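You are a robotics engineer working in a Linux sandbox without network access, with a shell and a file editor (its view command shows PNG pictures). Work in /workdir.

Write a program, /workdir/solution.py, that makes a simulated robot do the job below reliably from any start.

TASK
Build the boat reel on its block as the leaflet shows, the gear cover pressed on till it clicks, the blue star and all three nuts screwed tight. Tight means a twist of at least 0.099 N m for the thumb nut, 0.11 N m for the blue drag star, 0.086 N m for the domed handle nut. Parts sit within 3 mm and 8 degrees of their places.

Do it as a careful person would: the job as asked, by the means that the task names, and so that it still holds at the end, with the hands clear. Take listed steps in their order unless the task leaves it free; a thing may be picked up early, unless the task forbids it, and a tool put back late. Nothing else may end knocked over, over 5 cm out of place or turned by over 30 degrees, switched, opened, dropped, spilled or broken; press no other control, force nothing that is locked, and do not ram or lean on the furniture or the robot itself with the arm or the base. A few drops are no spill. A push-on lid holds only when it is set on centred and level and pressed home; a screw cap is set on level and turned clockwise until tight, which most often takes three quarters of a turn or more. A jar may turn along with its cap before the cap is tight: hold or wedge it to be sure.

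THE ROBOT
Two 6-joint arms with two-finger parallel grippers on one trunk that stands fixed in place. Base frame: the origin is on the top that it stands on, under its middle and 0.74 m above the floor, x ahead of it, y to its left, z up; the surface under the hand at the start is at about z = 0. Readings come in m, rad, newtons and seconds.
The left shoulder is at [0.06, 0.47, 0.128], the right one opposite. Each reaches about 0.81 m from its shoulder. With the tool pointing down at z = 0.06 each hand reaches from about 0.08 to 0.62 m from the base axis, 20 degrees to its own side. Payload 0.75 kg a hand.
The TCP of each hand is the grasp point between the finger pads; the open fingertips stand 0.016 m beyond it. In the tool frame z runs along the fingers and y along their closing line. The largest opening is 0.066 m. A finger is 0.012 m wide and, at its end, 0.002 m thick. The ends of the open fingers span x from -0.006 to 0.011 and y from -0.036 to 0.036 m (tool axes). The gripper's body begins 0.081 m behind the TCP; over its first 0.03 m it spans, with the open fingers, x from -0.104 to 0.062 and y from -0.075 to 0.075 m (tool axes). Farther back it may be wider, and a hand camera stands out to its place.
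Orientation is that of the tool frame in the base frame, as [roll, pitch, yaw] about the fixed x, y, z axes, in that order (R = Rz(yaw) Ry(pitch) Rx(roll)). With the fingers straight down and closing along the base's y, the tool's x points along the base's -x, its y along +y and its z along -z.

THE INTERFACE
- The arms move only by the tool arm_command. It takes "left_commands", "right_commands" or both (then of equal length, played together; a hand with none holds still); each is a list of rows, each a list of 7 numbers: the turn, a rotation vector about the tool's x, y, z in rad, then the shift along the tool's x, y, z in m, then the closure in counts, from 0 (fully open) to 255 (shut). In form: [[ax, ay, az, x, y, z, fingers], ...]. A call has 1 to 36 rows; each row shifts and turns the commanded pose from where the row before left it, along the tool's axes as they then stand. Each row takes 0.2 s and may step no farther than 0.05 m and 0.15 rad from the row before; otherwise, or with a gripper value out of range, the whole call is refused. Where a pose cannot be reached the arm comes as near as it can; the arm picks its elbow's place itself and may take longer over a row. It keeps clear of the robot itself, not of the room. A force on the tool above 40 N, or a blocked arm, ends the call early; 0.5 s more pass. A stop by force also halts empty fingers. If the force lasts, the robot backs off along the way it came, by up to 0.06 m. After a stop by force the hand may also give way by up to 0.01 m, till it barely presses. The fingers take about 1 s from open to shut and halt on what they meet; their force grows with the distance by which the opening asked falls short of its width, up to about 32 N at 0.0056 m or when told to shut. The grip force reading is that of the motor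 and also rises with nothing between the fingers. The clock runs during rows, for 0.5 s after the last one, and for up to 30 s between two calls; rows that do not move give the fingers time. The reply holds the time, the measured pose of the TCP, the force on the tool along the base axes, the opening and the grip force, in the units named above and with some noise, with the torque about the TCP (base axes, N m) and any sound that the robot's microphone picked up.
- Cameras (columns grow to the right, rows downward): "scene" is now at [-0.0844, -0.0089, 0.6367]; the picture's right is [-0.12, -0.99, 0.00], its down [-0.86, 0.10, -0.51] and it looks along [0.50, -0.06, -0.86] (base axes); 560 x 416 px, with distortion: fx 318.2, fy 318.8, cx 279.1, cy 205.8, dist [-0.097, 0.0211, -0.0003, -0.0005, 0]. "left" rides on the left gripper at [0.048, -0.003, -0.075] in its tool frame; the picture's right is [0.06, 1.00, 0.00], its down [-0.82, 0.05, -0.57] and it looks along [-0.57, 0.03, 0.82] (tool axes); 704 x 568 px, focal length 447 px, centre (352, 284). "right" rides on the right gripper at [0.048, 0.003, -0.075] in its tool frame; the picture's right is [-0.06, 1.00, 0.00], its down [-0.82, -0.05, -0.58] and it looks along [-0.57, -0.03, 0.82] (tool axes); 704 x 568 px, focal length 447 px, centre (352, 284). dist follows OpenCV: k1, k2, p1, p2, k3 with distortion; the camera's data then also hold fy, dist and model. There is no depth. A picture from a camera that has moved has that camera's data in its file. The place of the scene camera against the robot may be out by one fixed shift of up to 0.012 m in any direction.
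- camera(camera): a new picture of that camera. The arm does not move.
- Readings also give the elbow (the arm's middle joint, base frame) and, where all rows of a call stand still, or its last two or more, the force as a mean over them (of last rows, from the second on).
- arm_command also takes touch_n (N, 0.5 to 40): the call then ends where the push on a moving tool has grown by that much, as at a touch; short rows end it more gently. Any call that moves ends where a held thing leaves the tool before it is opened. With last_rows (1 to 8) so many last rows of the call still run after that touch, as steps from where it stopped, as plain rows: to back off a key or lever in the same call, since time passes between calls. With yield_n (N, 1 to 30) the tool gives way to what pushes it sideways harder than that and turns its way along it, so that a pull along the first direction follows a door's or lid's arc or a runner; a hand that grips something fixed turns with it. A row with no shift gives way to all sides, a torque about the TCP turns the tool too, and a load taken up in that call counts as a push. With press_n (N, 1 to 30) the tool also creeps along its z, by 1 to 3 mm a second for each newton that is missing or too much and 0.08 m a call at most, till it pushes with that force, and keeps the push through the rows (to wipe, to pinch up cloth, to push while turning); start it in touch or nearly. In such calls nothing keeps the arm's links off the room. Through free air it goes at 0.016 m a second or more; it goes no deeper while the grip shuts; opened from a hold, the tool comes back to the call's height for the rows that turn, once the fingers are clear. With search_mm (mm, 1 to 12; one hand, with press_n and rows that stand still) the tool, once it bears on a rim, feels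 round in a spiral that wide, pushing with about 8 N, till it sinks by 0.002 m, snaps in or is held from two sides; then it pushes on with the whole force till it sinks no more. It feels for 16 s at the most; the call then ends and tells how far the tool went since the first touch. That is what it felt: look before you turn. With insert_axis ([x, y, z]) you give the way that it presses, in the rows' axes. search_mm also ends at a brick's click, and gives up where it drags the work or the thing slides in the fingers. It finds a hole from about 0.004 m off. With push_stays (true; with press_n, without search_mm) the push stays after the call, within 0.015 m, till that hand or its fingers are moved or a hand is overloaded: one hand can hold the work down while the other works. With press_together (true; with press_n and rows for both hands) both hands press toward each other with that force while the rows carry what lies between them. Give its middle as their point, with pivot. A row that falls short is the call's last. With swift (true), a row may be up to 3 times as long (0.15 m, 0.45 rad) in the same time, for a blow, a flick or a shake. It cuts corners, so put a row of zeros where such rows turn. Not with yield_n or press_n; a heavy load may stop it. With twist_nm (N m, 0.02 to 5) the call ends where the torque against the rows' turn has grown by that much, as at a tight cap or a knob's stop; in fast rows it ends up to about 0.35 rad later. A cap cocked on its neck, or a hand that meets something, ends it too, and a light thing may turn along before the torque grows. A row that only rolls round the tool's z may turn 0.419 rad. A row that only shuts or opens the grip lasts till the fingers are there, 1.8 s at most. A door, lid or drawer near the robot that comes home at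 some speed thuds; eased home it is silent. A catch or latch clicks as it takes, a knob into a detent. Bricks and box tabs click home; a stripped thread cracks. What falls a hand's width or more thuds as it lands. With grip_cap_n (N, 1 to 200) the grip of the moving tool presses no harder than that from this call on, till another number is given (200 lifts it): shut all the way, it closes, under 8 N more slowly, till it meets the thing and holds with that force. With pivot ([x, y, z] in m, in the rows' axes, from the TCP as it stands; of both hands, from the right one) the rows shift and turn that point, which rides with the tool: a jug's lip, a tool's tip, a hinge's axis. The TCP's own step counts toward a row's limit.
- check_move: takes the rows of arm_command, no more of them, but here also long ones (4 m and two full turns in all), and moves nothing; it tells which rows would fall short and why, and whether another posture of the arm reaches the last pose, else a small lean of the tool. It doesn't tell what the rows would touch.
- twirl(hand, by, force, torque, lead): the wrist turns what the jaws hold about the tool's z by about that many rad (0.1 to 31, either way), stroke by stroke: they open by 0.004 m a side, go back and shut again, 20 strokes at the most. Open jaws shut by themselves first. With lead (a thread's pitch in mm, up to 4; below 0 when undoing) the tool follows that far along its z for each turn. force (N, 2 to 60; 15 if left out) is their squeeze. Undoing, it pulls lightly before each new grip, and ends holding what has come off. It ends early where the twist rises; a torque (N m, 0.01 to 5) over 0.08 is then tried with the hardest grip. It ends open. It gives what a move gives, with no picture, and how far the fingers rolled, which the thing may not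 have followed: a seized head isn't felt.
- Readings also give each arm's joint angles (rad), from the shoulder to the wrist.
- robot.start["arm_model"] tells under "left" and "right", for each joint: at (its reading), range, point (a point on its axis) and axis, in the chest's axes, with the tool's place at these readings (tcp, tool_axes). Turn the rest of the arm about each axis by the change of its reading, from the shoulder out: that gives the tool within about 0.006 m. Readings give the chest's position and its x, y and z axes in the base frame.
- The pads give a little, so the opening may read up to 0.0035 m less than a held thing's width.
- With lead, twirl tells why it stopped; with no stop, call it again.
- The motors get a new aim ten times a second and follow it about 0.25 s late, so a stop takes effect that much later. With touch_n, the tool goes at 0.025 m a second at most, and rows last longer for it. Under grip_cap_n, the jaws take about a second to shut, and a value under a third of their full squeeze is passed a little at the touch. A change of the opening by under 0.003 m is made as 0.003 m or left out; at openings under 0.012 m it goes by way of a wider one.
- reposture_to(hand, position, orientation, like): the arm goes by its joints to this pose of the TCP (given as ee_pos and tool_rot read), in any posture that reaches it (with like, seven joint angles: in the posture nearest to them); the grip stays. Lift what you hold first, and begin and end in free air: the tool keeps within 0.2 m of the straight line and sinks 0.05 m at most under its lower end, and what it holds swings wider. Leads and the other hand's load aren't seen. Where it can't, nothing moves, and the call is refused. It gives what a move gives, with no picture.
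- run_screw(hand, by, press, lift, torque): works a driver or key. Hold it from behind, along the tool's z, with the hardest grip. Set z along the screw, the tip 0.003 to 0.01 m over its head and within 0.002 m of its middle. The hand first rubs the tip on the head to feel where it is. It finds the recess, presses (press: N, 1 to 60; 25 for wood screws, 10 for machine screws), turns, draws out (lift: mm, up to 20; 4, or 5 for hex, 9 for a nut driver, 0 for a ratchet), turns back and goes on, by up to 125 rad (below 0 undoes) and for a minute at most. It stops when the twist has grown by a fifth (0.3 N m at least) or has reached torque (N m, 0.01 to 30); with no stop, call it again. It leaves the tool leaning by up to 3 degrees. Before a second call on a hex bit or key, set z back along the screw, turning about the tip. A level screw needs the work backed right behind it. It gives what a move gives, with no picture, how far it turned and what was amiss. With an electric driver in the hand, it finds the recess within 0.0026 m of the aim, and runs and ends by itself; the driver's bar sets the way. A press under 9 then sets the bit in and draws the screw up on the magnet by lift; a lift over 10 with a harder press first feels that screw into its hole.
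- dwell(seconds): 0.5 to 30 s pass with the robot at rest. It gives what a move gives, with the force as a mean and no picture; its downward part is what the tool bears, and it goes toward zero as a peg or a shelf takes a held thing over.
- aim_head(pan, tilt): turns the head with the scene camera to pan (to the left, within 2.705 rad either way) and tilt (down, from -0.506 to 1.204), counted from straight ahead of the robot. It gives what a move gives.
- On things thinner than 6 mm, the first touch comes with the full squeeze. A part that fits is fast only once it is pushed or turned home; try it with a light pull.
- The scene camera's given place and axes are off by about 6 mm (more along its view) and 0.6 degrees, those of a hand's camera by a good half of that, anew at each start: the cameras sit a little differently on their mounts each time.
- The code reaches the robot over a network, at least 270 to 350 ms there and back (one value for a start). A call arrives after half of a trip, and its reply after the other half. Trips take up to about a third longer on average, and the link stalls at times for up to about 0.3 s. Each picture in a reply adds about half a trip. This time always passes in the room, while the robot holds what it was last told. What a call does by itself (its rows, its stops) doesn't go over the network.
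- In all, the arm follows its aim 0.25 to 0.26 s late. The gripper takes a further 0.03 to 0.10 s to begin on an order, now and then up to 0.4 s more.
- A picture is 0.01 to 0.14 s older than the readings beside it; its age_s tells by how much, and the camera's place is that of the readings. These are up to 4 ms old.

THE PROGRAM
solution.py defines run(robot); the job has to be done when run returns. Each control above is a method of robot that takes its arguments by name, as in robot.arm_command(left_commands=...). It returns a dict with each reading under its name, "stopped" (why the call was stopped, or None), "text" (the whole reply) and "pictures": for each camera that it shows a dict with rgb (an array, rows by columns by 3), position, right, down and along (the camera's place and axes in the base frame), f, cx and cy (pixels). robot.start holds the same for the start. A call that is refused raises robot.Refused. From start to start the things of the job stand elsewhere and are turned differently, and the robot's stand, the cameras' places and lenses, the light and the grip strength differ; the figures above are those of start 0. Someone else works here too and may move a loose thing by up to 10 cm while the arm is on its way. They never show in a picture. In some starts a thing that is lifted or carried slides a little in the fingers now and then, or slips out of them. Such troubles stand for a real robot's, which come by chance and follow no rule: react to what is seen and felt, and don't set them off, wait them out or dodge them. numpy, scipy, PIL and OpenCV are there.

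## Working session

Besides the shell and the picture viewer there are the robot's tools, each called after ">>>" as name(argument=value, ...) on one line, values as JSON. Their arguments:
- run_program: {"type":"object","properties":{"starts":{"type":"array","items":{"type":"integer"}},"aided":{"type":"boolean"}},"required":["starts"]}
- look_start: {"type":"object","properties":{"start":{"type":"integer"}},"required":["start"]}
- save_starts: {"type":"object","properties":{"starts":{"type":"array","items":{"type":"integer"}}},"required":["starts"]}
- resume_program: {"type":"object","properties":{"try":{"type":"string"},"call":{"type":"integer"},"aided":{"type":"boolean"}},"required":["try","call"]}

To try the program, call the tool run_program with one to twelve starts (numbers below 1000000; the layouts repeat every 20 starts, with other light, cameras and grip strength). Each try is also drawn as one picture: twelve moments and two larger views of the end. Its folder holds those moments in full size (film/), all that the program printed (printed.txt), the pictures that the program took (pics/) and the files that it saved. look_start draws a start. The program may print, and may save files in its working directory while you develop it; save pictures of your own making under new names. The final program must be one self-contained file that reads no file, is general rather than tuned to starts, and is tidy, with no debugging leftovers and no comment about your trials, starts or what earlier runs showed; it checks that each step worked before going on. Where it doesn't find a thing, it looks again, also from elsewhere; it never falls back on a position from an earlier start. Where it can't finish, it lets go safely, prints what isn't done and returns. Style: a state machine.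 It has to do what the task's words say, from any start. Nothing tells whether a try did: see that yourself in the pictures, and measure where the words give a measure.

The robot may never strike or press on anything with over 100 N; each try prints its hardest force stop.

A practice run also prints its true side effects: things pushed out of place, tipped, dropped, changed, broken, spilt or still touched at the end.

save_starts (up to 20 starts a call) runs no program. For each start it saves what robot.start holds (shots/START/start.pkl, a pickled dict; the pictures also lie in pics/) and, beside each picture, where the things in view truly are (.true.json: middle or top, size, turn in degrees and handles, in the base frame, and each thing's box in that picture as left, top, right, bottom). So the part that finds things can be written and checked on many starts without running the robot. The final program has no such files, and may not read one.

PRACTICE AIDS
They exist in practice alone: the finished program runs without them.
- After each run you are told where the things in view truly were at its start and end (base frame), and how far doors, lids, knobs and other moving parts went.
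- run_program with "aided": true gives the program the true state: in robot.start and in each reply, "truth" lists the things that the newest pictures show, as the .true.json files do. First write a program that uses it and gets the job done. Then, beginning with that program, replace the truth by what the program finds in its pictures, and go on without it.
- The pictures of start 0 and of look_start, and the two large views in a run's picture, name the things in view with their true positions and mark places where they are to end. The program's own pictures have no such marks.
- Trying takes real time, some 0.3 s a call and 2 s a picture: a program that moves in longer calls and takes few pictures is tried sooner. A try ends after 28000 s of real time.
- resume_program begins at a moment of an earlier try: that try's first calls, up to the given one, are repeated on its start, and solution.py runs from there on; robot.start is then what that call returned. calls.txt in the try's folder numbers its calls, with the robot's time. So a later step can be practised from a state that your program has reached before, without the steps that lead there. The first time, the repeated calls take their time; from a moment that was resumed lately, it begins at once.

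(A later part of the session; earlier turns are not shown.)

>>> run_program(starts=[13,11], aided=true)

```text
start 13: the program crashed; ended at 1084 s after 475 calls; force stops 0; side effects: boat plate is still touched; boat cover is still touched; picture: runs/027_start13/film.png
truly, at the start (base frame, m): spool with yellow line middle [0.119, 0.318, 0.02], turned -23.0 degrees; side plate middle [0.24, 0.178, 0.053], turned -90.0 degrees; steel pinion middle [0.279, 0.072, 0.021], turned 127.0 degrees; brass main gear middle [0.33, 0.17, 0.019], turned -90.0 degrees; black drag disc middle [0.325, 0.085, 0.023], turned -90.0 degrees; steel drag disc middle [0.325, 0.0, 0.023], turned -90.0 degrees; brass spacer sleeve middle [0.397, -0.097, 0.008], turned 11.0 degrees; crank handle middle [0.32, -0.15, 0.034], turned -90.0 degrees; thumb nut middle [0.137, 0.157, 0.022], turned 97.0 degrees; thumb nut middle [0.377, 0.12, 0.022], turned -165.0 degrees; black gear cover middle [0.217, -0.332, 0.011], turned 64.0 degrees; blue drag star middle [0.14, -0.196, 0.026], turned -90.0 degrees; domed handle nut middle [0.153, -0.342, 0.007], turned 0.0 degrees; boat reel frame middle [0.18, -0.008, 0.061], turned -90.0 degrees; boat reel board middle [0.24, 0.0, 0.013], turned -90.0 degrees; boat reel leaflet middle [0.529, -0.017, 0.133], turned -91.0 degrees
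truly, at the end (base frame, m): spool with yellow line middle [0.18, 0.0, 0.063], turned 90.0 degrees; side plate middle [0.18, -0.012, 0.116], turned -90.0 degrees; steel pinion middle [0.18, 0.0, 0.099], turned -135.0 degrees; brass main gear middle [0.18, -0.025, 0.097], turned -60.0 degrees; black drag disc middle [0.18, -0.025, 0.103], turned -59.0 degrees; steel drag disc middle [0.18, -0.025, 0.107], turned -75.0 degrees; crank handle middle [0.32, -0.15, 0.034], turned -90.0 degrees; thumb nut middle [0.202, 0.023, 0.1], turned 60.0 degrees; thumb nut middle [0.158, 0.023, 0.1], turned -22.0 degrees; black gear cover middle [0.18, -0.018, 0.104], turned -90.0 degrees; blue drag star middle [0.14, -0.196, 0.026], turned -90.0 degrees; domed handle nut middle [0.153, -0.342, 0.007], turned 0.0 degrees; boat reel frame middle [0.18, -0.008, 0.061], turned -90.0 degrees; boat reel board middle [0.24, 0.0, 0.013], turned -90.0 degrees; boat reel leaflet middle [0.529, -0.017, 0.133], turned -91.0 degrees

start 11: the program ran to its end; ended at 1940 s after 803 calls; force stops 0; side effects: none; picture: runs/027_start11/film.png
truly, at the start (base frame, m): spool with yellow line middle [0.133, 0.336, 0.02], turned 53.0 degrees; side plate middle [0.24, 0.178, 0.053], turned -90.0 degrees; steel pinion middle [0.271, -0.048, 0.021], turned -103.0 degrees; brass main gear middle [0.33, 0.17, 0.019], turned -90.0 degrees; black drag disc middle [0.325, 0.085, 0.023], turned -90.0 degrees; steel drag disc middle [0.325, 0.0, 0.023], turned -90.0 degrees; brass spacer sleeve middle [0.053, -0.142, 0.008], turned -76.0 degrees; crank handle middle [0.32, -0.15, 0.034], turned -90.0 degrees; thumb nut middle [0.171, 0.264, 0.022], turned -13.0 degrees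; thumb nut middle [0.236, 0.264, 0.022], turned 97.0 degrees; black gear cover middle [0.166, -0.342, 0.011], turned 174.0 degrees; blue drag star middle [0.14, -0.196, 0.026], turned -90.0 degrees; domed handle nut middle [0.193, -0.111, 0.021], turned -99.0 degrees; boat reel frame middle [0.18, -0.008, 0.061], turned -90.0 degrees; boat reel board middle [0.24, 0.0, 0.013], turned -90.0 degrees; boat reel leaflet middle [0.527, 0.044, 0.133], turned -89.0 degrees
truly, at the end (base frame, m): spool with yellow line middle [0.18, -0.001, 0.063], turned -151.0 degrees; side plate middle [0.18, -0.012, 0.117], turned -90.0 degrees; steel pinion middle [0.18, 0.0, 0.099], turned 111.0 degrees; brass main gear middle [0.18, -0.025, 0.097], turned -60.0 degrees; black drag disc middle [0.179, -0.025, 0.103], turned -60.0 degrees; crank handle middle [0.18, -0.025, 0.151], turned 88.0 degrees; thumb nut middle [0.202, 0.023, 0.1], turned 157.0 degrees; thumb nut middle [0.158, 0.023, 0.1], turned -170.0 degrees; black gear cover middle [0.18, -0.018, 0.104], turned -90.0 degrees; blue drag star middle [0.181, -0.025, 0.131], turned -1.0 degrees; domed handle nut middle [0.18, -0.025, 0.148], turned -156.0 degrees; boat reel frame middle [0.18, -0.008, 0.061], turned -90.0 degrees; boat reel board middle [0.24, 0.0, 0.013], turned -90.0 degrees; boat reel leaflet middle [0.527, 0.044, 0.133], turned -89.0 degrees
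```

```bash
cd /workdir; for d in $(ls -d runs/* | tail -2); do echo $d; cat $d/log.txt | grep -v '^  File\|^    ' | cut -c1-190; done
```

```text
runs/027_start11
== checkpoint cal call 42 /workdir/runs/027_start11
# spool
  pick : t=133 gap 48.4 Mz -0.10 Fz -9 part [-107.24  335.16   24.92] tilt 0.4 yaw -67.1 tip [-106.84  334.66   45.42] 
  centre 64.8: t=146 gap 48.4 Mz -0.03 Fz 0 part [ 0.21 -0.22 64.65] tilt 0.6 yaw 0.2 tip [ 0.75 -0.18 85.17] 
   left q [1.3  0.34 1.4  0.04 1.25 2.91] lean 9.7
  lower 57.8: t=150 gap 48.4 Mz -0.06 Fz 8 part [-0.76 -0.32 62.75] tilt 0.2 yaw -0.3 tip [ 0.04 -0.21 83.27] 
  press 6.0: t=159 gap 48.4 Mz -0.03 Fz 6 part [ 0.93 -0.14  5.33] tilt 1.2 yaw -0.4 tip [ 0.92 -0.18 25.83]  the left tool went since the first touch: [-0.0001, 0.0012, -0.057]
  lower 2.0: t=162 gap 48.4 Mz -0.08 Fz -1 part [ 0.4  -0.13 -0.21] tilt 0.5 yaw 0.1 tip [ 0.71 -0.23 20.28] 
  left: t=166 gap 55.4 Mz -0.02 Fz -8 part [ 0.04 -0.14  0.23] tilt 0.2 yaw 0.3 tip [-4.77 -2.28 50.96] 
  frame [-0.16 -0.91 -0.  ] -0.0
  TRUE spool [ 0. -1. 63.] [0.043, 0.083] yaw -150.0 tilt 0 
== checkpoint s0 call 68 /workdir/runs/027_start11
# side plate
  pick : t=188 gap 56.2 Mz 0.07 Fz -9 part [ -0.54 189.38  44.32] tilt 0.3 yaw -0.3 tip [ -0.64 181.7   42.01] 
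  centre 23.9: t=203 gap 56.2 Mz 0.01 Fz -1 part [-0.03  0.02 24.1 ] tilt 0.4 yaw -0.0 tip [-0.07 -7.68 21.8 ] 
   left q [1.3  0.38 1.41 0.05 1.2  2.9 ] lean 9.7
  lower 16.9: t=207 gap 56.2 Mz -0.04 Fz 4 part [-0.01  0.09 16.51] tilt 0.2 yaw 0.0 tip [-0.04 -7.62 14.22] 
  lower 12.8: t=209 gap 56.2 Mz -0.02 Fz 3 part [-0.47  0.27 12.42] tilt 0.2 yaw -0.0 tip [-0.51 -7.44 10.13] 
  lower 1.5: t=213 gap 56.2 Mz -0.04 Fz 4 part [-0.37  0.55  1.8 ] tilt 0.2 yaw 0.1 tip [-0.4  -7.16 -0.48] 
  left: t=217 gap 66.0 Mz -0.01 Fz -6 part [-0.1   0.56  0.15] tilt 0.5 yaw -0.0 tip [-0.99 -7.66 24.54] 
  frame [-0.21 -0.64 -0.  ] 0.1
  TRUE side plate [  0. -12. 117.] [0.085, 0.149] yaw -90.0 tilt 0 
== checkpoint s1 call 96 /workdir/runs/027_start11
# thumb nut
  pick : t=244 gap 14.8 Mz 0.03 Fz -8 part [-68.52 263.75  39.62] tilt 1.1 yaw 167.0 tip [-69.08 264.09  44.06] 
  centre 11.8: t=277 gap 14.8 Mz 0.02 Fz -4 part [ 0.16 -0.2  11.26] tilt 0.6 yaw 0.0 tip [ 1.03 -0.33 15.69] 
   left q [1.25 0.41 1.35 0.   1.38 1.31] lean 0.9
  lower 4.8: t=280 gap 14.9 Mz 0.02 Fz 9 part [-0.31 -0.13  6.74] tilt 0.1 yaw 0.2 tip [ 0.53 -0.25 11.17] 
  lower 6.0: t=282 gap 14.9 Mz 0.04 Fz 6 part [-0.3  -0.14  6.73] tilt 0.0 yaw 0.2 tip [ 0.53 -0.26 11.17] 
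  stroke 4.03: t=289 gap 14.8 Mz 0.00 Fz 1 part [-0.3  -0.14  6.09] tilt 0.0 yaw 129.1 tip [-0.47  0.32 10.75] 
  gripped: t=308 gap 14.4 Mz 0.00 Fz 0 part [-0.16 -0.19  6.16] tilt 0.2 yaw 129.0 tip [ 0.25 -0.11 10.16] 
  stroke 4.90: t=318 gap 13.9 Mz -0.01 Fz -1 part [-0.16 -0.18  5.38] tilt 0.2 yaw -151.6 tip [-0.29 -0.06  9.36] 
  gripped: t=338 gap 14.4 Mz -0.05 Fz 0 part [-0.18 -0.27  5.44] tilt 0.2 yaw -151.5 tip [0.52 0.77 9.42] 
  stroke 4.89: t=350 gap 13.9 Mz 0.03 Fz -2 part [-0.18 -0.27  4.66] tilt 0.2 yaw -71.9 tip [-0.73  0.78  8.72] 
  gripped: t=366 gap 14.3 Mz -0.02 Fz 0 part [-0.13 -0.29  4.67] tilt 0.4 yaw -72.0 tip [0.87 0.79 8.9 ] 
  stroke 4.89: t=377 gap 13.9 Mz 0.07 Fz -0 part [-0.13 -0.29  3.89] tilt 0.4 yaw 7.7 tip [-0.77  0.42  8.01] 
  gripped: t=396 gap 14.0 Mz 0.01 Fz -0 part [-0.14 -0.3   3.98] tilt 0.5 yaw 7.7 tip [0.9  0.92 8.55] 
  stroke 4.89: t=408 gap 13.9 Mz 0.03 Fz -1 part [-0.15 -0.3   3.2 ] tilt 0.5 yaw 87.3 tip [-0.9   0.82  7.47] 
  gripped: t=426 gap 14.5 Mz -0.02 Fz 1 part [-0.22 -0.33  3.33] tilt 0.5 yaw 87.3 tip [0.57 0.44 8.22] 
  stroke 4.89: t=439 gap 13.8 Mz 0.04 Fz 2 part [-0.22 -0.33  2.55] tilt 0.5 yaw 166.8 tip [-0.08 -0.31  6.85] 
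  gripped: t=454 gap 14.5 Mz -0.04 Fz 2 part [-0.3  -0.41  2.72] tilt 0.5 yaw 166.8 tip [-0.02 -0.3   7.43] 
  stroke 4.89: t=466 gap 13.8 Mz 0.05 Fz -2 part [-0.31 -0.4   1.94] tilt 0.5 yaw -113.3 tip [ 0.03 -0.18  6.62] 
  gripped: t=480 gap 14.3 Mz -0.05 Fz 1 part [-0.26 -0.52  1.92] tilt 0.2 yaw -113.3 tip [0.56 0.4  6.73] 
  stroke 4.89: t=492 gap 13.8 Mz 0.01 Fz 3 part [-0.26 -0.51  1.15] tilt 0.2 yaw -33.4 tip [-0.22 -0.51  5.97] 
  gripped: t=512 gap 14.4 Mz -0.01 Fz -1 part [-0.3  -0.5   1.15] tilt 0.4 yaw -33.2 tip [-0.25 -0.56  4.78] 
  stroke 0.86: t=515 gap 13.9 Mz -0.17 Fz -0 part [-0.3  -0.5   1.01] tilt 0.4 yaw -82.6 tip [-0.38 -0.44  4.74] stopped in row 8 (left hand): the torque grew by the amount asked; the
  proof: t=518 gap 13.9 Mz 0.11 Fz -5 part [-0.3  -0.5   1.01] tilt 0.4 yaw -82.6 tip [-0.37 -0.45  4.74] 
  proof: t=520 gap 13.9 Mz 0.20 Fz -4 part [-0.3  -0.5   1.01] tilt 0.4 yaw -82.6 tip [-0.37 -0.45  4.83] 
  proof: t=523 gap 13.9 Mz 0.21 Fz -5 part [-0.3  -0.5   1.01] tilt 0.4 yaw -82.6 tip [-0.33 -0.51  4.84] 
  proof: t=526 gap 13.9 Mz 0.18 Fz -6 part [-0.3  -0.5   1.01] tilt 0.4 yaw -82.6 tip [-0.44 -0.49  4.93] 
  left: t=530 gap 29.9 Mz 0.01 Fz -6 part [ 0.14 -0.02  0.52] tilt 0.3 yaw -82.6 tip [ 0.49 -1.81 42.99] 
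  frame [-0.16 -0.83 -0.  ] 0.0
  TRUE thumb nut [ 22.  23. 100.] [0.092, 0.107] yaw 157.0 tilt 0 
== checkpoint s2 call 211 /workdir/runs/027_start11
# thumb nut
  pick : t=551 gap 13.9 Mz -0.09 Fz -9 part [ -3.58 263.51  39.86] tilt 1.7 yaw -113.0 tip [ -3.35 263.66  43.38] 
  centre 11.8: t=568 gap 13.9 Mz -0.02 Fz -2 part [ 0.02 -0.29 11.22] tilt 0.8 yaw -0.2 tip [ 0.11 -0.16 14.58] 
   left q [1.3  0.38 1.4  0.11 1.39 1.58] lean 6.4
  lower 4.8: t=572 gap 13.9 Mz -0.05 Fz 12 part [ 0.12 -0.27  6.6 ] tilt 0.2 yaw -0.2 tip [ 0.17 -0.12  9.97] 
  lower 6.0: t=574 gap 13.9 Mz -0.02 Fz -1 part [ 0.12 -0.24  6.6 ] tilt 0.1 yaw -0.0 tip [ 0.16 -0.11  9.97] 
  stroke 4.32: t=584 gap 14.3 Mz -0.08 Fz -1 part [ 0.12 -0.25  5.92] tilt 0.1 yaw 112.5 tip [-0.45 -0.13  9.09] 
  gripped: t=602 gap 15.0 Mz 0.06 Fz 0 part [-0.2  -0.24  6.27] tilt 0.5 yaw 112.5 tip [ 0.65  0.45 10.36] 
  stroke 4.89: t=614 gap 14.3 Mz 0.03 Fz 2 part [-0.21 -0.24  5.49] tilt 0.5 yaw -167.4 tip [-0.76  0.14  9.71] 
  gripped: t=631 gap 14.5 Mz 0.05 Fz -0 part [-0.22 -0.22  5.53] tilt 0.7 yaw -167.4 tip [0.89 0.87 9.  ] 
  stroke 4.89: t=646 gap 14.4 Mz 0.01 Fz -4 part [-0.23 -0.22  4.76] tilt 0.7 yaw -87.6 tip [-1.15  1.38  8.24] 
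  gripped: t=664 gap 14.2 Mz 0.02 Fz 3 part [-0.12 -0.1   4.63] tilt 0.5 yaw -87.6 tip [-1.75 -0.88  8.82] 
  stroke 4.89: t=677 gap 14.3 Mz -0.02 Fz -0 part [-0.12 -0.1   3.86] tilt 0.5 yaw -7.9 tip [-0.38 -0.77  8.05] 
  gripped: t=696 gap 14.8 Mz 0.04 Fz -1 part [-0.21 -0.09  4.05] tilt 0.8 yaw -7.9 tip [0.05 0.45 8.26] 
  stroke 4.89: t=705 gap 14.2 Mz -0.01 Fz 2 part [-0.21 -0.08  3.27] tilt 0.8 yaw 72.0 tip [-0.74 -0.34  8.1 ] 
  gripped: t=722 gap 14.8 Mz 0.02 Fz 0 part [-0.28 -0.09  3.29] tilt 0.9 yaw 72.1 tip [0.63 0.67 7.35] 
  stroke 4.89: t=735 gap 14.4 Mz -0.03 Fz -1 part [-0.29 -0.08  2.51] tilt 0.9 yaw 151.8 tip [-0.77  0.98  6.52] 
  gripped: t=749 gap 14.8 Mz 0.02 Fz 0 part [-0.36 -0.12  2.67] tilt 1.1 yaw 151.7 tip [-0.52 -0.1   7.13] 
  stroke 4.89: t=761 gap 14.3 Mz 0.05 Fz -5 part [-0.37 -0.11  1.89] tilt 1.1 yaw -128.4 tip [-0.47 -0.08  6.26] 
  gripped: t=780 gap 14.9 Mz 0.01 Fz 0 part [-0.32 -0.13  1.94] tilt 0.7 yaw -128.4 tip [-0.29 -0.03  5.48] 
  stroke 4.89: t=790 gap 14.3 Mz -0.02 Fz 0 part [-0.32 -0.12  1.17] tilt 0.7 yaw -48.8 tip [-0.24 -0.14  5.27] 
  gripped: t=804 gap 14.6 Mz 0.02 Fz 0 part [-0.28 -0.1   1.29] tilt 0.8 yaw -48.9 tip [-0.54 -0.14  6.46] 
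  stroke 1.08: t=807 gap 14.0 Mz -0.01 Fz 0 part [-0.29 -0.1   1.11] tilt 0.8 yaw -110.8 tip [-1.1   0.11  6.24] stopped in row 10 (left hand): the torque grew by the amount asked; th
  proof: t=810 gap 14.0 Mz 0.20 Fz -10 part [-0.29 -0.1   1.11] tilt 0.8 yaw -110.8 tip [-1.21  0.12  6.34] 
  proof: t=812 gap 14.0 Mz 0.19 Fz -9 part [-0.29 -0.1   1.11] tilt 0.8 yaw -110.8 tip [-1.22  0.12  6.34] 
  proof: t=815 gap 14.2 Mz 0.20 Fz -8 part [-0.29 -0.1   1.11] tilt 0.8 yaw -110.8 tip [-1.31  0.27  6.44] 
  proof: t=818 gap 14.2 Mz 0.18 Fz -10 part [-0.29 -0.1   1.11] tilt 0.8 yaw -110.8 tip [-1.38  0.37  6.45] 
  left: t=824 gap 30.1 Mz -0.02 Fz -8 part [-0.18  0.15  1.32] tilt 0.2 yaw -110.8 tip [-0.09  0.04 43.71] 
  frame [-0.38 -0.78 -0.  ] -0.2
  TRUE thumb nut [ 22.  23. 100.] [0.092, 0.107] yaw 157.0 tilt 0 
  TRUE thumb nut [-22.  23. 100.] [0.092, 0.107] yaw -170.0 tilt 0 
== checkpoint s3 call 314 /workdir/runs/027_start11
# main gear
  pick : t=845 gap 34.2 Mz 0.08 Fz -9 part [ 90.36 169.63  39.78] tilt 0.5 yaw 45.1 tip [ 91.89 171.07  41.27] 
  centre 58.0: t=879 gap 34.2 Mz 0.02 Fz -1 part [-0.18 -0.09 57.9 ] tilt 0.6 yaw -0.1 tip [ 1.87 -0.16 59.38] 
   left q [1.29 0.43 1.18 0.07 1.41 2.64] lean 9.1
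  lower 51.0: t=882 gap 34.2 Mz -0.03 Fz 2 part [-0.   -0.79 49.86] tilt 0.1 yaw 0.1 tip [ 2.05 -0.84 51.33] 
  lower 47.5: t=884 gap 34.2 Mz -0.01 Fz 4 part [-0.17 -1.05 48.54] tilt 0.0 yaw 0.1 tip [ 1.88 -1.1  50.01] 
  lower 40.5: t=887 gap 34.2 Mz -0.01 Fz 10 part [-0.46 -0.3  44.21] tilt 0.5 yaw 0.1 tip [ 1.61 -0.35 45.66] 
  press 6.0: t=893 gap 34.2 Mz 0.03 Fz -2 part [-0.54 -0.2   0.74] tilt 0.8 yaw 0.4 tip [ 1.45 -0.23  2.04] stopped in row 2 (left hand): it sank and bears again, or is held from the left to
  lower 2.0: t=893 gap 34.2 Mz 0.03 Fz -2 part [-0.54 -0.2   0.74] tilt 0.8 yaw 0.4 tip [ 1.45 -0.23  2.04] stopped in row 2 (left hand): it sank and bears again, or is held from the left to
  left: t=898 gap 44.2 Mz 0.01 Fz -7 part [-0.18 -0.2   0.55] tilt 0.2 yaw 0.5 tip [-0.67 -0.34 40.83] 
  frame [-0.29 -0.77 -0.  ] -0.1
  TRUE main gear [  0. -25.  97.] [0.093, 0.102] yaw -60.0 tilt 0 
== checkpoint s4 call 358 /workdir/runs/027_start11
# pinion
  pick : t=936 gap 10.8 Mz -0.02 Fz -6 part [ 29.99 -49.57  32.67] tilt 0.9 yaw -133.1 tip [ 28.12 -51.54  38.37] 
  centre 15.9: t=975 gap 10.8 Mz 0.02 Fz 1 part [ 0.   -0.19 16.48] tilt 0.8 yaw -0.1 tip [ 3.43 -0.35 21.3 ] 
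   right q [ 1.26  0.34  1.45  0.1   1.22 -0.32] lean 10.7
  lower 8.9: t=978 gap 10.8 Mz -0.02 Fz 3 part [-0.12  0.22  8.74] tilt 0.1 yaw -0.2 tip [ 3.35  0.1  13.53] 
  lower 3.0: t=981 gap 10.8 Mz 0.02 Fz 5 part [-0.78  0.33  4.13] tilt 0.1 yaw -0.2 tip [2.69 0.21 8.92] 
  left: t=985 gap 18.8 Mz -0.02 Fz -6 part [ 0.07 -0.37  0.66] tilt 0.8 yaw -0.1 tip [ 2.97 -0.99 36.31] 
  frame [-0.39 -0.74 -0.  ] -0.3
  TRUE pinion [ 0. -1. 99.] [0.092, 0.106] yaw 112.0 tilt 0 
== checkpoint s5 call 403 /workdir/runs/027_start11
# black disc
  pick : t=1017 gap 28.1 Mz 0.08 Fz -7 part [85.02 86.15 40.64] tilt 4.7 yaw 45.2 tip [86.42 87.6  39.44] 
  centre 49.0: t=1032 gap 28.1 Mz 0.04 Fz 1 part [-0.04  0.03 49.53] tilt 0.9 yaw 0.0 tip [ 1.72  0.06 48.67] 
   left q [1.27 0.37 1.3  0.14 1.28 2.6 ] lean 14.6
  lower 42.0: t=1035 gap 28.1 Mz -0.02 Fz 2 part [-0.78  0.29 42.51] tilt 0.2 yaw -0.1 tip [ 0.97  0.31 41.63] 
  lower 38.5: t=1038 gap 28.1 Mz -0.03 Fz 2 part [-0.17  0.56 39.59] tilt 0.2 yaw -0.0 tip [ 1.57  0.58 38.71] 
  lower 31.5: t=1041 gap 28.1 Mz 0.04 Fz 5 part [-0.21 -0.24 33.44] tilt 0.3 yaw -0.1 tip [ 1.53 -0.22 32.54] 
  lower 5.0: t=1044 gap 28.1 Mz -0.02 Fz 5 part [-0.19 -0.37  6.89] tilt 0.3 yaw 0.1 tip [ 1.55 -0.34  5.99] 
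  left: t=1049 gap 44.2 Mz 0.04 Fz -8 part [ 0.21  0.3  -0.67] tilt 0.2 yaw 0.2 tip [ 1.62 -1.56 35.77] 
  frame [-0.26 -0.67 -0.  ] -0.2
  TRUE black disc [ -1. -25. 104.] [0.102, 0.106] yaw -60.0 tilt 0 
== checkpoint s6 call 435 /workdir/runs/027_start11
# steel disc
  pick : t=1085 gap 28.1 Mz 0.03 Fz -6 part [83.87 -1.51 35.92] tilt 1.1 yaw -134.8 tip [80.98 -4.43 34.4 ] 
  centre 45.0: t=1112 gap 28.1 Mz 0.02 Fz 4 part [-0.21 -0.07 45.37] tilt 0.7 yaw -0.2 tip [ 4.86 -0.18 42.35] 
   right q [1.27 0.35 1.32 0.05 1.53 2.84] lean 0.5
  lower 38.0: t=1116 gap 28.1 Mz 0.03 Fz 4 part [-0.51  0.11 40.72] tilt 0.7 yaw -0.2 tip [ 4.55  0.   37.69] 
  lower 34.5: t=1119 gap 28.1 Mz 0.02 Fz 5 part [ 0.12  0.   37.58] tilt 0.7 yaw -0.2 tip [ 5.18 -0.1  34.56] 
  lower 27.5: t=1122 gap 28.1 Mz 0.00 Fz 3 part [-0.12  0.07 29.98] tilt 0.8 yaw -0.2 tip [ 4.94 -0.03 26.95] 
  lower 3.0: t=1126 gap 28.1 Mz 0.04 Fz 4 part [0.02 0.17 5.22] tilt 0.3 yaw -0.2 tip [5.1  0.06 2.23] 
  left: t=1130 gap 44.2 Mz -0.03 Fz -6 part [-0.31 -0.05  0.93] tilt 0.2 yaw -0.1 tip [ 4.7  -0.75 32.89] 
  frame [-0.22 -0.72 -0.  ] -0.2
  TRUE steel disc [  0. -25. 108.] [0.106, 0.11] yaw -45.0 tilt 0 
== checkpoint s7 call 470 /workdir/runs/027_start11
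# gear cover
  pick : t=1150 gap 45.7 Mz -0.11 Fz -7 part [ -80.97 -340.85   25.48] tilt 0.1 yaw -96.0 tip [ -81.2  -340.76   32.96] 
  stage
  lower -0.5: t=1163 gap 45.7 Mz -0.09 Fz 6 part [0.14 0.66 0.58] tilt 0.1 yaw 0.1 tip [0.1  0.35 8.18] 
  pick : t=1192 gap 46.1 Mz -0.05 Fz -7 part [  -2.3  -198.05   38.37] tilt 0.2 yaw -0.0 tip [  -2.31 -199.81   46.16] 
  centre 58.0: t=1207 gap 46.1 Mz -0.02 Fz -4 part [ 0.1  -0.11 59.04] tilt 0.3 yaw -0.0 tip [ 0.11 -1.92 66.76] 
   right q [1.27 0.36 1.26 0.03 1.58 2.85] lean 0.3
  lower 51.0: t=1211 gap 46.1 Mz -0.04 Fz 2 part [ 0.31  0.1  51.97] tilt 0.1 yaw -0.1 tip [ 0.3  -1.73 59.68] 
  lower 2.0: t=1215 gap 46.1 Mz -0.02 Fz 4 part [0.1  0.18 2.86] tilt 0.2 yaw 0.3 tip [ 0.08 -1.63 10.57] 
  press 12.0: t=1219 gap 46.1 Mz 0.00 Fz 15 part [0.16 0.86 1.76] tilt 0.8 yaw 0.4 tip [ 0.1  -1.12  9.41] 
  press 20.0: t=1223 gap 46.1 Mz -0.01 Fz 24 part [-0.01  0.2   0.69] tilt 0.1 yaw 0.4 tip [ 0.06 -0.95  7.05]  heard: snap
  press 28.0: t=1228 gap 45.1 Mz 0.08 Fz 31 part [-0.03  3.55 -6.24] tilt 5.5 yaw 0.8 tip [0.05 3.35 0.11] 
  left: t=1233 gap 53.0 Mz -0.03 Fz -4 part [-0.    0.    0.69] tilt 0.1 yaw 0.4 tip [ 2.1  -2.95  9.6 ] 
  frame [-0.22 -0.42 -0.  ] -0.3
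  TRUE gear cover [  0. -18. 104.] [0.093, 0.115] yaw -90.0 tilt 0 
== checkpoint s8 call 523 /workdir/runs/027_start11
# sleeve
  pick : t=1253 gap 12.1 Mz -0.15 Fz -7 part [-187.62 -142.4    23.35] tilt 0.1 yaw -16.0 tip [-185.79 -142.9    29.24] 
  centre 41.0: t=1264 gap 12.1 Mz 0.06 Fz 1 part [-0.13 -0.04 40.82] tilt 0.7 yaw -0.2 tip [ 1.97  0.15 45.61] 
   right q [1.11 0.32 1.38 0.38 1.47 1.6 ] lean 19.6
  lower 34.0: t=1268 gap 12.1 Mz 0.14 Fz 4 part [-0.07  0.67 33.12] tilt 0.1 yaw 0.0 tip [ 1.99  0.83 37.93] 
  lower 30.5: t=1270 gap 12.1 Mz 0.08 Fz 2 part [ 0.15  0.27 30.69] tilt 0.1 yaw 0.2 tip [ 2.2   0.42 35.5 ] 
  lower 23.5: t=1273 gap 12.1 Mz 0.15 Fz 4 part [-0.17  0.27 23.01] tilt 0.1 yaw -0.1 tip [ 1.89  0.41 27.81] 
  lower 4.0: t=1276 gap 12.1 Mz 0.11 Fz 4 part [-0.18  0.42  5.41] tilt 0.2 yaw -0.0 tip [ 1.9   0.56 10.21] 
  left: t=1280 gap 20.2 Mz -0.07 Fz -6 part [0.01 0.57 0.24] tilt 0.8 yaw 0.0 tip [ 2.18  0.41 36.54] 
  frame [-0.22 -0.74 -0.  ] -0.2
  TRUE sleeve [  0. -24. 117.] [0.109, 0.125] yaw -98.0 tilt 0 
== checkpoint s9 call 549 /workdir/runs/027_start11
# drag star
  pick : t=1302 gap 41.5 Mz -0.03 Fz -6 part [-100.91 -195.51   46.03] tilt 0.9 yaw -75.6 tip [-105.44 -195.83   44.81] 
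  centre 25.0: t=1327 gap 41.4 Mz 0.02 Fz 2 part [ 0.02 -0.07 25.25] tilt 0.3 yaw 0.4 tip [-0.99 -4.55 23.84] 
   right q [ 1.26  0.36  1.29  0.05  1.56 -2.47] lean 1.2
  lower 18.0: t=1331 gap 41.4 Mz 0.04 Fz 4 part [ 0.29 -0.26 16.96] tilt 0.2 yaw 0.1 tip [-0.75 -4.74 15.55] 
  lower 14.5: t=1333 gap 41.4 Mz 0.02 Fz 2 part [ 0.16 -0.48 16.63] tilt 0.2 yaw -0.0 tip [-0.89 -4.96 15.23] 
< truncated lines 169-217 >
...21.9 tip [-0.73 -0.58  5.77] 
  stroke 4.90: t=1766 gap 14.0 Mz 0.06 Fz 0 part [-0.42 -0.16  2.7 ] tilt 1.3 yaw 101.3 tip [ 0.69 -0.93  5.49] 
  gripped: t=1782 gap 14.5 Mz -0.02 Fz -1 part [-0.38 -0.17  2.94] tilt 1.2 yaw 101.1 tip [-0.29  0.01  5.79] 
  stroke 4.89: t=1795 gap 14.0 Mz 0.02 Fz 3 part [-0.39 -0.19  2.16] tilt 1.2 yaw -179.3 tip [ 0.18 -0.09  5.2 ] 
  gripped: t=1810 gap 14.3 Mz -0.01 Fz 0 part [-0.41 -0.21  2.23] tilt 1.7 yaw -179.2 tip [-1.11 -0.87  4.82] 
  stroke 4.90: t=1820 gap 14.0 Mz 0.04 Fz -5 part [-0.41 -0.23  1.45] tilt 1.7 yaw -99.7 tip [ 0.8  -1.22  4.33] 
  gripped: t=1837 gap 14.0 Mz 0.02 Fz 3 part [-0.45 -0.23  1.6 ] tilt 1.7 yaw -99.8 tip [-2.06 -2.16  2.61] 
  stroke 4.89: t=1848 gap 14.0 Mz 0.06 Fz -1 part [-0.46 -0.25  0.83] tilt 1.7 yaw -20.0 tip [ 1.66 -2.15  2.38] 
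  gripped: t=1864 gap 14.3 Mz 0.02 Fz -1 part [-0.45 -0.28  1.03] tilt 2.2 yaw -19.7 tip [-0.76 -0.64  3.39] 
  stroke 4.89: t=1873 gap 14.0 Mz 0.05 Fz 3 part [-0.45 -0.31  0.26] tilt 2.2 yaw 59.9 tip [ 0.61 -0.66  2.87] 
  gripped: t=1889 gap 14.3 Mz 0.00 Fz 0 part [-0.57 -0.35  0.29] tilt 2.5 yaw 59.4 tip [-1.15 -1.05  3.53] 
  stroke 4.89: t=1901 gap 14.0 Mz 0.03 Fz 4 part [-0.58 -0.39 -0.49] tilt 2.5 yaw 139.1 tip [ 0.66 -0.64  2.52] 
  gripped: t=1915 gap 14.4 Mz -0.03 Fz 0 part [-0.61 -0.43 -0.26] tilt 2.6 yaw 138.9 tip [-0.28 -0.03  2.27] 
  stroke 4.16: t=1922 gap 13.9 Mz -0.17 Fz 0 part [-0.62 -0.46 -0.92] tilt 2.6 yaw -99.5 tip [-0.45  0.45  1.61] stopped in row 30 (right hand): the torque grew by the amount asked; t
  proof: t=1925 gap 13.9 Mz 0.11 Fz -8 part [-0.62 -0.46 -0.92] tilt 2.6 yaw -99.5 tip [-0.59  0.49  1.62] 
  proof: t=1928 gap 13.9 Mz 0.13 Fz -9 part [-0.62 -0.46 -0.92] tilt 2.6 yaw -99.5 tip [-0.63  0.5   1.66] 
  proof: t=1930 gap 13.9 Mz 0.12 Fz -7 part [-0.62 -0.46 -0.92] tilt 2.6 yaw -99.5 tip [-0.69  0.44  1.71] 
  proof: t=1933 gap 13.9 Mz 0.14 Fz -7 part [-0.62 -0.46 -0.92] tilt 2.6 yaw -99.5 tip [-0.68  0.39  1.68] 
  left: t=1938 gap 29.9 Mz -0.10 Fz -7 part [-0.13  0.18 -0.57] tilt 0.4 yaw -99.5 tip [-0.78  1.08 41.76] 
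  frame [-0.24 -0.94 -0.  ] -0.3
  TRUE domed nut [  0. -25. 148.] [0.141, 0.155] yaw -156.0 tilt 0 
== checkpoint s12 call 803 /workdir/runs/027_start11
runs/027_start13
== checkpoint cal call 42 /workdir/runs/027_start13
# spool
  pick : t=138 gap 48.4 Mz 0.02 Fz -7 part [-120.05  316.73   26.69] tilt 0.8 yaw 157.4 tip [-124.56  318.98   48.58] 
  centre 64.8: t=179 gap 48.4 Mz -0.04 Fz -4 part [-0.46  0.19 65.12] tilt 0.9 yaw 0.1 tip [ 4.96  0.22 86.95] 
   left q [ 1.31  0.38  1.33 -0.01  1.31 -0.27] lean 9.0
  lower 57.8: t=182 gap 48.4 Mz -0.04 Fz -2 part [-0.71 -0.37 54.16] tilt 0.4 yaw -0.1 tip [ 4.51 -0.3  76.04] 
  lower 2.0: t=186 gap 48.4 Mz -0.02 Fz 5 part [-0.34  0.09  2.47] tilt 0.1 yaw -0.0 tip [ 4.78  0.07 24.36] 
  left: t=190 gap 63.6 Mz 0.04 Fz -7 part [-0.4  0.2  0. ] tilt 0.3 yaw -0.4 tip [ 6.13 -0.55 51.41] 
  frame [-0.04 -0.77 -0.  ] 0.0
  TRUE spool [ 0.  0. 63.] [0.043, 0.083] yaw 90.0 tilt 0 
== checkpoint s0 call 85 /workdir/runs/027_start13
# side plate
  pick : t=210 gap 56.3 Mz 0.08 Fz -9 part [  0.71 189.97  46.71] tilt 0.1 yaw -0.3 tip [  0.6  182.97  44.48] 
  centre 23.9: t=233 gap 56.3 Mz -0.01 Fz -3 part [-0.1  -0.27 23.53] tilt 0.5 yaw 0.3 tip [-0.15 -7.26 21.27] 
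   left q [1.31 0.39 1.39 0.   1.22 2.86] lean 9.7
  lower 16.9: t=236 gap 56.3 Mz 0.04 Fz -0 part [ 0.04  1.03 16.45] tilt 0.2 yaw 0.1 tip [-0.02 -5.96 14.21] 
  lower 12.8: t=238 gap 56.3 Mz 0.00 Fz 2 part [-0.47  1.22 13.38] tilt 0.2 yaw 0.0 tip [-0.54 -5.77 11.13] 
  lower 1.5: t=242 gap 56.3 Mz -0.03 Fz 2 part [-0.11  0.27  1.62] tilt 0.1 yaw -0.0 tip [-0.19 -6.73 -0.61] 
  left: t=246 gap 66.1 Mz 0.02 Fz -6 part [-0.22  0.03  0.24] tilt 0.1 yaw 0.2 tip [ 0.95 -7.47 28.57] 
  frame [-0.13 -0.52 -0.  ] 0.0
  TRUE side plate [  0. -12. 117.] [0.085, 0.149] yaw -90.0 tilt 0 
== checkpoint s1 call 117 /workdir/runs/027_start13
# thumb nut
  pick : t=266 gap 14.0 Mz 0.04 Fz -8 part [-101.73  155.69   39.67] tilt 0.9 yaw 22.2 tip [-102.23  155.27   44.54] 
  centre 11.8: t=276 gap 14.0 Mz -0.02 Fz 4 part [-0.04 -0.28 12.32] tilt 0.1 yaw -0.1 tip [-0.52 -0.43 17.13] 
   left q [1.25 0.41 1.34 0.   1.4  1.48] lean 3.4
  lower 4.8: t=280 gap 14.0 Mz 0.00 Fz 12 part [-0.04 -0.24  6.89] tilt 0.0 yaw 0.1 tip [-0.52 -0.4  11.7 ] 
  lower 6.0: t=282 gap 14.0 Mz 0.01 Fz 4 part [-0.01 -0.15  6.83] tilt 0.1 yaw 0.1 tip [-0.49 -0.29 11.64] 
  stroke 4.17: t=290 gap 14.0 Mz 0.01 Fz -2 part [-0.01 -0.16  6.16] tilt 0.1 yaw 121.0 tip [-0.01 -0.52 11.08] 
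  gripped: t=305 gap 14.0 Mz -0.04 Fz -1 part [-0.12 -0.42  6.19] tilt 0.7 yaw 121.0 tip [ 1.13  0.8  10.55] 
  stroke 4.89: t=314 gap 14.3 Mz 0.04 Fz 1 part [-0.12 -0.43  5.41] tilt 0.7 yaw -159.3 tip [-0.95  1.29  9.5 ] 
  gripped: t=330 gap 14.6 Mz -0.01 Fz -1 part [-0.12 -0.42  5.46] tilt 0.6 yaw -159.3 tip [ 0.63  0.63 10.31] 
  stroke 4.89: t=339 gap 14.3 Mz 0.04 Fz -0 part [-0.12 -0.43  4.68] tilt 0.6 yaw -79.7 tip [-0.71  0.74  8.79] 
  gripped: t=354 gap 14.6 Mz -0.01 Fz 0 part [-0.11 -0.54  4.88] tilt 0.5 yaw -79.6 tip [0.48 0.36 9.16] 
  stroke 4.89: t=364 gap 14.3 Mz 0.04 Fz 0 part [-0.11 -0.55  4.11] tilt 0.5 yaw 0.4 tip [-1.05  1.2   7.94] 
  gripped: t=378 gap 14.3 Mz 0.01 Fz -0 part [-0.19 -0.51  4.26] tilt 0.2 yaw 0.5 tip [0.47 0.24 8.28] 
  stroke 4.89: t=387 gap 14.3 Mz 0.06 Fz 2 part [-0.18 -0.51  3.48] tilt 0.2 yaw 80.1 tip [-0.56  0.67  7.39] 
  gripped: t=401 gap 14.6 Mz 0.01 Fz 0 part [-0.16 -0.56  3.66] tilt 0.3 yaw 80.2 tip [0.24 0.14 6.59] 
  stroke 4.89: t=414 gap 14.3 Mz -0.02 Fz -2 part [-0.16 -0.56  2.88] tilt 0.3 yaw 159.9 tip [-0.64  0.52  5.81] 
  gripped: t=433 gap 14.6 Mz -0.05 Fz 1 part [-0.21 -0.57  2.88] tilt 0.2 yaw 159.8 tip [0.43 0.18 7.55] 
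  stroke 4.89: t=442 gap 14.0 Mz 0.08 Fz 2 part [-0.2  -0.57  2.1 ] tilt 0.2 yaw -120.2 tip [-0.06 -0.48  6.64] 
  gripped: t=456 gap 14.6 Mz -0.02 Fz 1 part [-0.26 -0.64  2.15] tilt 0.4 yaw -119.8 tip [0.56 0.45 6.64] 
  stroke 4.89: t=465 gap 14.3 Mz 0.06 Fz -0 part [-0.26 -0.64  1.37] tilt 0.4 yaw -40.0 tip [-0.51  0.56  5.8 ] 
  gripped: t=480 gap 14.6 Mz -0.03 Fz -1 part [-0.25 -0.68  1.54] tilt 0.3 yaw -40.2 tip [-0.08 -0.12  5.82] 
  stroke 1.10: t=483 gap 14.0 Mz -0.06 Fz -0 part [-0.25 -0.68  1.37] tilt 0.3 yaw -103.4 tip [-0.3  -0.22  6.17] stopped in row 9 (left hand): the torque grew by the amount asked; the
  proof: t=486 gap 14.0 Mz 0.15 Fz -4 part [-0.25 -0.68  1.37] tilt 0.3 yaw -103.4 tip [-0.38 -0.19  6.17] 
  proof: t=489 gap 14.0 Mz 0.10 Fz -5 part [-0.25 -0.68  1.37] tilt 0.3 yaw -103.4 tip [-0.54 -0.18  6.29] 
  proof: t=491 gap 14.0 Mz 0.12 Fz -6 part [-0.25 -0.68  1.37] tilt 0.3 yaw -103.4 tip [-0.71 -0.18  6.33] 
  proof: t=494 gap 14.0 Mz 0.16 Fz -7 part [-0.25 -0.68  1.37] tilt 0.3 yaw -103.4 tip [-0.82 -0.06  6.33] 
  left: t=499 gap 30.2 Mz -0.03 Fz -5 part [-0.04  0.03  0.96] tilt 0.2 yaw -103.4 tip [-0.58 -3.18 43.71] 
  frame [ 0.02 -0.5  -0.  ] 0.2
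  TRUE thumb nut [ 22.  23. 100.] [0.092, 0.107] yaw 59.0 tilt 0 
== checkpoint s2 call 211 /workdir/runs/027_start13
# thumb nut
  pick : t=524 gap 14.8 Mz -0.06 Fz -7 part [138.04 118.48  38.44] tilt 2.0 yaw -165.2 tip [137.31 118.68  41.42] 
  centre 11.8: t=546 gap 14.8 Mz -0.03 Fz 2 part [-0.21  0.17 12.23] tilt 0.5 yaw -0.0 tip [ 0.63  0.12 14.83] 
   left q [1.3  0.39 1.38 0.07 1.41 1.26] lean 6.9
  lower 4.8: t=550 gap 14.8 Mz 0.01 Fz 9 part [-0.47 -0.02  7.57] tilt 0.1 yaw 0.1 tip [ 0.36 -0.09 10.16] 
  lower 6.0: t=552 gap 14.8 Mz 0.04 Fz 6 part [-0.49 -0.09  7.52] tilt 0.0 yaw 0.0 tip [ 0.35 -0.16 10.12] 
  stroke 4.02: t=560 gap 14.6 Mz 0.04 Fz -2 part [-0.49 -0.09  6.88] tilt 0.0 yaw 129.6 tip [-1.78  0.88  9.14] 
  gripped: t=576 gap 15.1 Mz 0.00 Fz 0 part [-0.23 -0.24  6.53] tilt 0.2 yaw 129.6 tip [-0.22  0.4  11.06] 
  stroke 4.89: t=590 gap 14.3 Mz 0.00 Fz 1 part [-0.24 -0.24  5.75] tilt 0.2 yaw -150.5 tip [-0.35 -0.19 11.35] 
  gripped: t=604 gap 15.1 Mz -0.02 Fz -1 part [-0.14 -0.33  5.84] tilt 0.4 yaw -150.5 tip [-0.2   0.31  9.1 ] 
  stroke 4.88: t=614 gap 14.3 Mz 0.04 Fz 1 part [-0.14 -0.33  5.06] tilt 0.4 yaw -70.3 tip [-0.22  0.1   9.42] 
  gripped: t=629 gap 14.8 Mz 0.01 Fz 1 part [-0.09 -0.34  5.04] tilt 0.4 yaw -70.5 tip [-0.16  0.59  9.75] 
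  stroke 4.89: t=643 gap 14.3 Mz 0.00 Fz -5 part [-0.1  -0.34  4.27] tilt 0.4 yaw 9.5 tip [-0.53  0.01  9.8 ] 
  gripped: t=657 gap 14.3 Mz -0.07 Fz 2 part [ 0.04 -0.25  4.12] tilt 0.2 yaw 9.5 tip [-0.37 -0.34  8.89] 
  stroke 4.88: t=669 gap 14.3 Mz 0.00 Fz -2 part [ 0.04 -0.24  3.35] tilt 0.2 yaw 89.7 tip [-0.27 -0.29  8.96] 
  gripped: t=684 gap 14.8 Mz 0.05 Fz 0 part [ 0.03 -0.2   3.34] tilt 0.5 yaw 89.6 tip [0.25 0.97 7.62] 
  stroke 4.89: t=696 gap 14.6 Mz 0.04 Fz -3 part [ 0.03 -0.19  2.56] tilt 0.5 yaw 169.7 tip [-1.01  0.72  8.03] 
  gripped: t=711 gap 14.8 Mz 0.01 Fz -0 part [-0.01 -0.27  2.82] tilt 0.6 yaw 169.8 tip [0.18 0.48 7.29] 
  stroke 4.89: t=722 gap 14.3 Mz 0.01 Fz -2 part [-0.01 -0.26  2.04] tilt 0.6 yaw -110.3 tip [-0.19 -0.08  7.63] 
  gripped: t=737 gap 14.6 Mz -0.07 Fz 0 part [-0.07 -0.28  2.11] tilt 0.7 yaw -110.6 tip [0.13 0.57 6.85] 
  stroke 4.88: t=751 gap 14.3 Mz 0.01 Fz -1 part [-0.07 -0.27  1.33] tilt 0.7 yaw -30.3 tip [-0.44 -0.15  7.18] 
  gripped: t=766 gap 14.6 Mz 0.00 Fz 0 part [-0.09 -0.37  1.33] tilt 0.4 yaw -30.2 tip [0.15 0.87 5.93] 
  stroke 0.89: t=770 gap 14.0 Mz -0.06 Fz 1 part [-0.09 -0.37  1.18] tilt 0.4 yaw -80.9 tip [ 0.36 -0.48  5.67] stopped in row 7 (left hand): the torque grew by the amount asked; the
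  proof: t=772 gap 14.0 Mz 0.08 Fz -6 part [-0.09 -0.37  1.18] tilt 0.4 yaw -80.9 tip [ 0.26 -0.48  5.69] 
  proof: t=775 gap 14.0 Mz 0.07 Fz -4 part [-0.09 -0.37  1.18] tilt 0.4 yaw -80.9 tip [ 0.26 -0.5   5.71] 
  proof: t=778 gap 14.0 Mz 0.10 Fz -5 part [-0.09 -0.37  1.18] tilt 0.4 yaw -80.9 tip [ 0.18 -0.5   5.82] 
  proof: t=780 gap 14.3 Mz 0.11 Fz -7 part [-0.09 -0.37  1.18] tilt 0.4 yaw -80.9 tip [ 0.16 -0.54  5.85] 
  left: t=785 gap 30.2 Mz 0.01 Fz -4 part [0.09 0.05 0.72] tilt 0.2 yaw -80.9 tip [ 1.5  -2.3  46.89] 
  frame [ 0.22 -0.57 -0.  ] 0.2
  TRUE thumb nut [ 22.  23. 100.] [0.092, 0.107] yaw 60.0 tilt 0 
  TRUE thumb nut [-22.  23. 100.] [0.092, 0.107] yaw -22.0 tilt 0 
== checkpoint s3 call 312 /workdir/runs/027_start13
# main gear
  pick : t=809 gap 34.2 Mz 0.05 Fz -8 part [ 90.65 169.81  38.22] tilt 0.2 yaw 44.8 tip [ 92.02 171.26  39.61] 
  centre 58.0: t=837 gap 34.2 Mz 0.00 Fz -1 part [ 0.1  -0.11 58.11] tilt 0.7 yaw -0.1 tip [ 2.1  -0.02 59.47] 
   left q [1.3  0.44 1.16 0.03 1.43 2.59] lean 9.5
  lower 51.0: t=840 gap 34.2 Mz 0.03 Fz 4 part [-0.11  0.43 51.26] tilt 0.3 yaw 0.0 tip [ 1.88  0.52 52.63] 
  lower 47.5: t=843 gap 34.2 Mz -0.01 Fz 4 part [-0.33  0.12 48.22] tilt 0.3 yaw 0.1 tip [ 1.66  0.21 49.6 ] 
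  lower 40.5: t=846 gap 34.2 Mz -0.01 Fz 3 part [-0.36 -0.06 40.89] tilt 0.2 yaw 0.1 tip [ 1.62  0.02 42.26] 
  lower 2.0: t=849 gap 34.2 Mz -0.04 Fz 3 part [0.03 0.32 3.9 ] tilt 0.1 yaw 0.2 tip [2.01 0.41 5.28] 
  left: t=853 gap 49.3 Mz -0.01 Fz -5 part [0.24 0.29 0.52] tilt 0.3 yaw 0.2 tip [ 1.12 -0.1  36.14] 
  frame [ 0.11 -0.62 -0.  ] 0.2
  TRUE main gear [  0. -25.  97.] [0.093, 0.102] yaw -60.0 tilt 0 
== checkpoint s4 call 353 /workdir/runs/027_start13
# pinion
  pick : t=876 gap 11.5 Mz 0.09 Fz -7 part [38.82 72.37 39.28] tilt 0.8 yaw -8.1 tip [40.49 72.02 42.72] 
  centre 15.9: t=894 gap 11.5 Mz -0.01 Fz 1 part [ 0.05 -0.09 16.33] tilt 1.1 yaw -0.2 tip [ 1.86 -0.47 18.01] 
   left q [1.29 0.24 1.64 0.05 0.94 2.79] lean 20.4
  lower 8.9: t=898 gap 11.5 Mz -0.02 Fz 1 part [ 0.36 -0.1  10.49] tilt 0.3 yaw -0.2 tip [ 2.19 -0.46 12.16] 
  lower 3.0: t=901 gap 11.5 Mz -0.01 Fz 6 part [0.06 0.06 3.34] tilt 0.2 yaw -0.1 tip [ 1.89 -0.29  5.01] 
  left: t=904 gap 18.5 Mz 0.00 Fz -6 part [ 0.19  0.35 -0.  ] tilt 0.9 yaw -0.1 tip [ 1.45  1.58 35.58] 
  frame [ 0.1  -0.53 -0.  ] 0.2
  TRUE pinion [ 0.  0. 99.] [0.092, 0.106] yaw -135.0 tilt 0 
== checkpoint s5 call 383 /workdir/runs/027_start13
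# black disc
  pick : t=923 gap 28.8 Mz 0.08 Fz -7 part [84.9  84.98 45.35] tilt 4.2 yaw 29.5 tip [86.53 85.83 44.25] 
  centre 49.0: t=942 gap 28.8 Mz -0.05 Fz 4 part [ 0.18 -0.28 48.88] tilt 1.2 yaw 0.1 tip [ 1.71 -0.41 47.73] 
   left q [1.26 0.39 1.26 0.13 1.32 2.27] lean 15.3
  lower 42.0: t=945 gap 28.8 Mz -0.01 Fz 2 part [ 0.44  0.65 42.8 ] tilt 0.3 yaw 0.3 tip [ 1.96  0.52 41.63] 
  lower 38.5: t=948 gap 28.8 Mz -0.03 Fz 2 part [ 0.33  0.47 37.15] tilt 0.6 yaw 0.3 tip [ 1.85  0.34 35.98] 
  lower 31.5: t=950 gap 28.8 Mz -0.04 Fz 2 part [-0.16  0.11 33.11] tilt 0.3 yaw 0.5 tip [ 1.35 -0.01 31.93] 
  lower 5.0: t=954 gap 28.8 Mz -0.13 Fz 4 part [-0.04 -0.2   5.3 ] tilt 0.3 yaw 0.4 tip [ 1.46 -0.32  4.12] 
  left: t=958 gap 44.0 Mz 0.04 Fz -5 part [ 0.07 -0.12 -0.84] tilt 0.2 yaw 0.1 tip [ 1.52  0.79 31.04] 
  frame [ 0.24 -0.64 -0.  ] 0.2
  TRUE black disc [  0. -25. 104.] [0.102, 0.106] yaw -60.0 tilt 0 
== checkpoint s6 call 414 /workdir/runs/027_start13
# steel disc
  pick : t=990 gap 28.8 Mz -0.08 Fz -7 part [85.24 -0.58 42.96] tilt 0.5 yaw -90.1 tip [85.11 -1.92 40.1 ] 
  centre 45.0: t=1003 gap 28.8 Mz 0.01 Fz -0 part [-0.05 -0.04 45.37] tilt 0.5 yaw -0.1 tip [ 1.2  -0.08 42.71] 
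   right q [1.24 0.24 1.48 0.14 1.28 2.55] lean 10.7
  lower 38.0: t=1006 gap 28.8 Mz 0.01 Fz 4 part [ 0.16  0.05 37.45] tilt 0.4 yaw -0.3 tip [ 1.4   0.02 34.79] 
  lower 34.5: t=1008 gap 28.8 Mz 0.04 Fz 4 part [ 0.   -0.61 35.84] tilt 0.1 yaw -0.2 tip [ 1.26 -0.64 33.18] 
  lower 27.5: t=1012 gap 28.8 Mz 0.01 Fz 3 part [ 0.04 -0.38 28.27] tilt 0.1 yaw -0.3 tip [ 1.3  -0.41 25.62] 
  lower 3.0: t=1016 gap 28.8 Mz 0.10 Fz 4 part [-0.1  -0.09  5.16] tilt 0.1 yaw -0.0 tip [ 1.16 -0.1   2.5 ] 
  left: t=1020 gap 44.0 Mz -0.02 Fz -7 part [-0.51  0.46  0.86] tilt 0.6 yaw -0.1 tip [ 0.93  1.41 33.07] 
  frame [ 0.26 -0.83 -0.  ] 0.2
  TRUE steel disc [  0. -25. 108.] [0.106, 0.11] yaw -75.0 tilt 0 
== checkpoint s7 call 445 /workdir/runs/027_start13
# gear cover
  pick : t=1045 gap 46.2 Mz -0.01 Fz -8 part [ -18.11 -325.2    26.82] tilt 0.4 yaw 155.1 tip [ -17.33 -323.78   34.53] 
  centre 58.0: t=1063 gap 46.2 Mz -0.02 Fz 1 part [-0.22 -0.12 59.96] tilt 0.1 yaw -0.2 tip [-0.31 -1.85 67.36] 
   right q [1.29 0.35 1.26 0.03 1.54 2.87] lean 0.2
  lower 51.0: t=1067 gap 46.2 Mz -0.05 Fz 2 part [-0.1  -0.39 51.3 ] tilt 0.2 yaw 0.0 tip [-0.19 -2.11 58.7 ] 
  lower 2.0: t=1071 gap 46.2 Mz 0.02 Fz 4 part [-0.15  0.3   1.63] tilt 0.1 yaw 0.0 tip [-0.24 -1.45  9.02] 
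  press 12.0: t=1074 gap 46.2 Mz 0.00 Fz 15 part [0.24 1.12 1.48] tilt 0.7 yaw 0.2 tip [ 0.14 -0.67  8.89] 
  press 20.0: t=1079 gap 45.9 Mz 0.05 Fz 23 part [-0.07  0.46  0.31] tilt 0.3 yaw -0.4 tip [-0.13  0.28  4.74]  heard: snap
  press 28.0: t=1084 gap 45.1 Mz 0.13 Fz 31 part [ 0.02  3.81 -4.76] tilt 1.5 yaw -0.4 tip [-0.06  3.53 -0.34] 
Traceback (most recent call last):
lib.Trouble: the gear cover is not where it was
```

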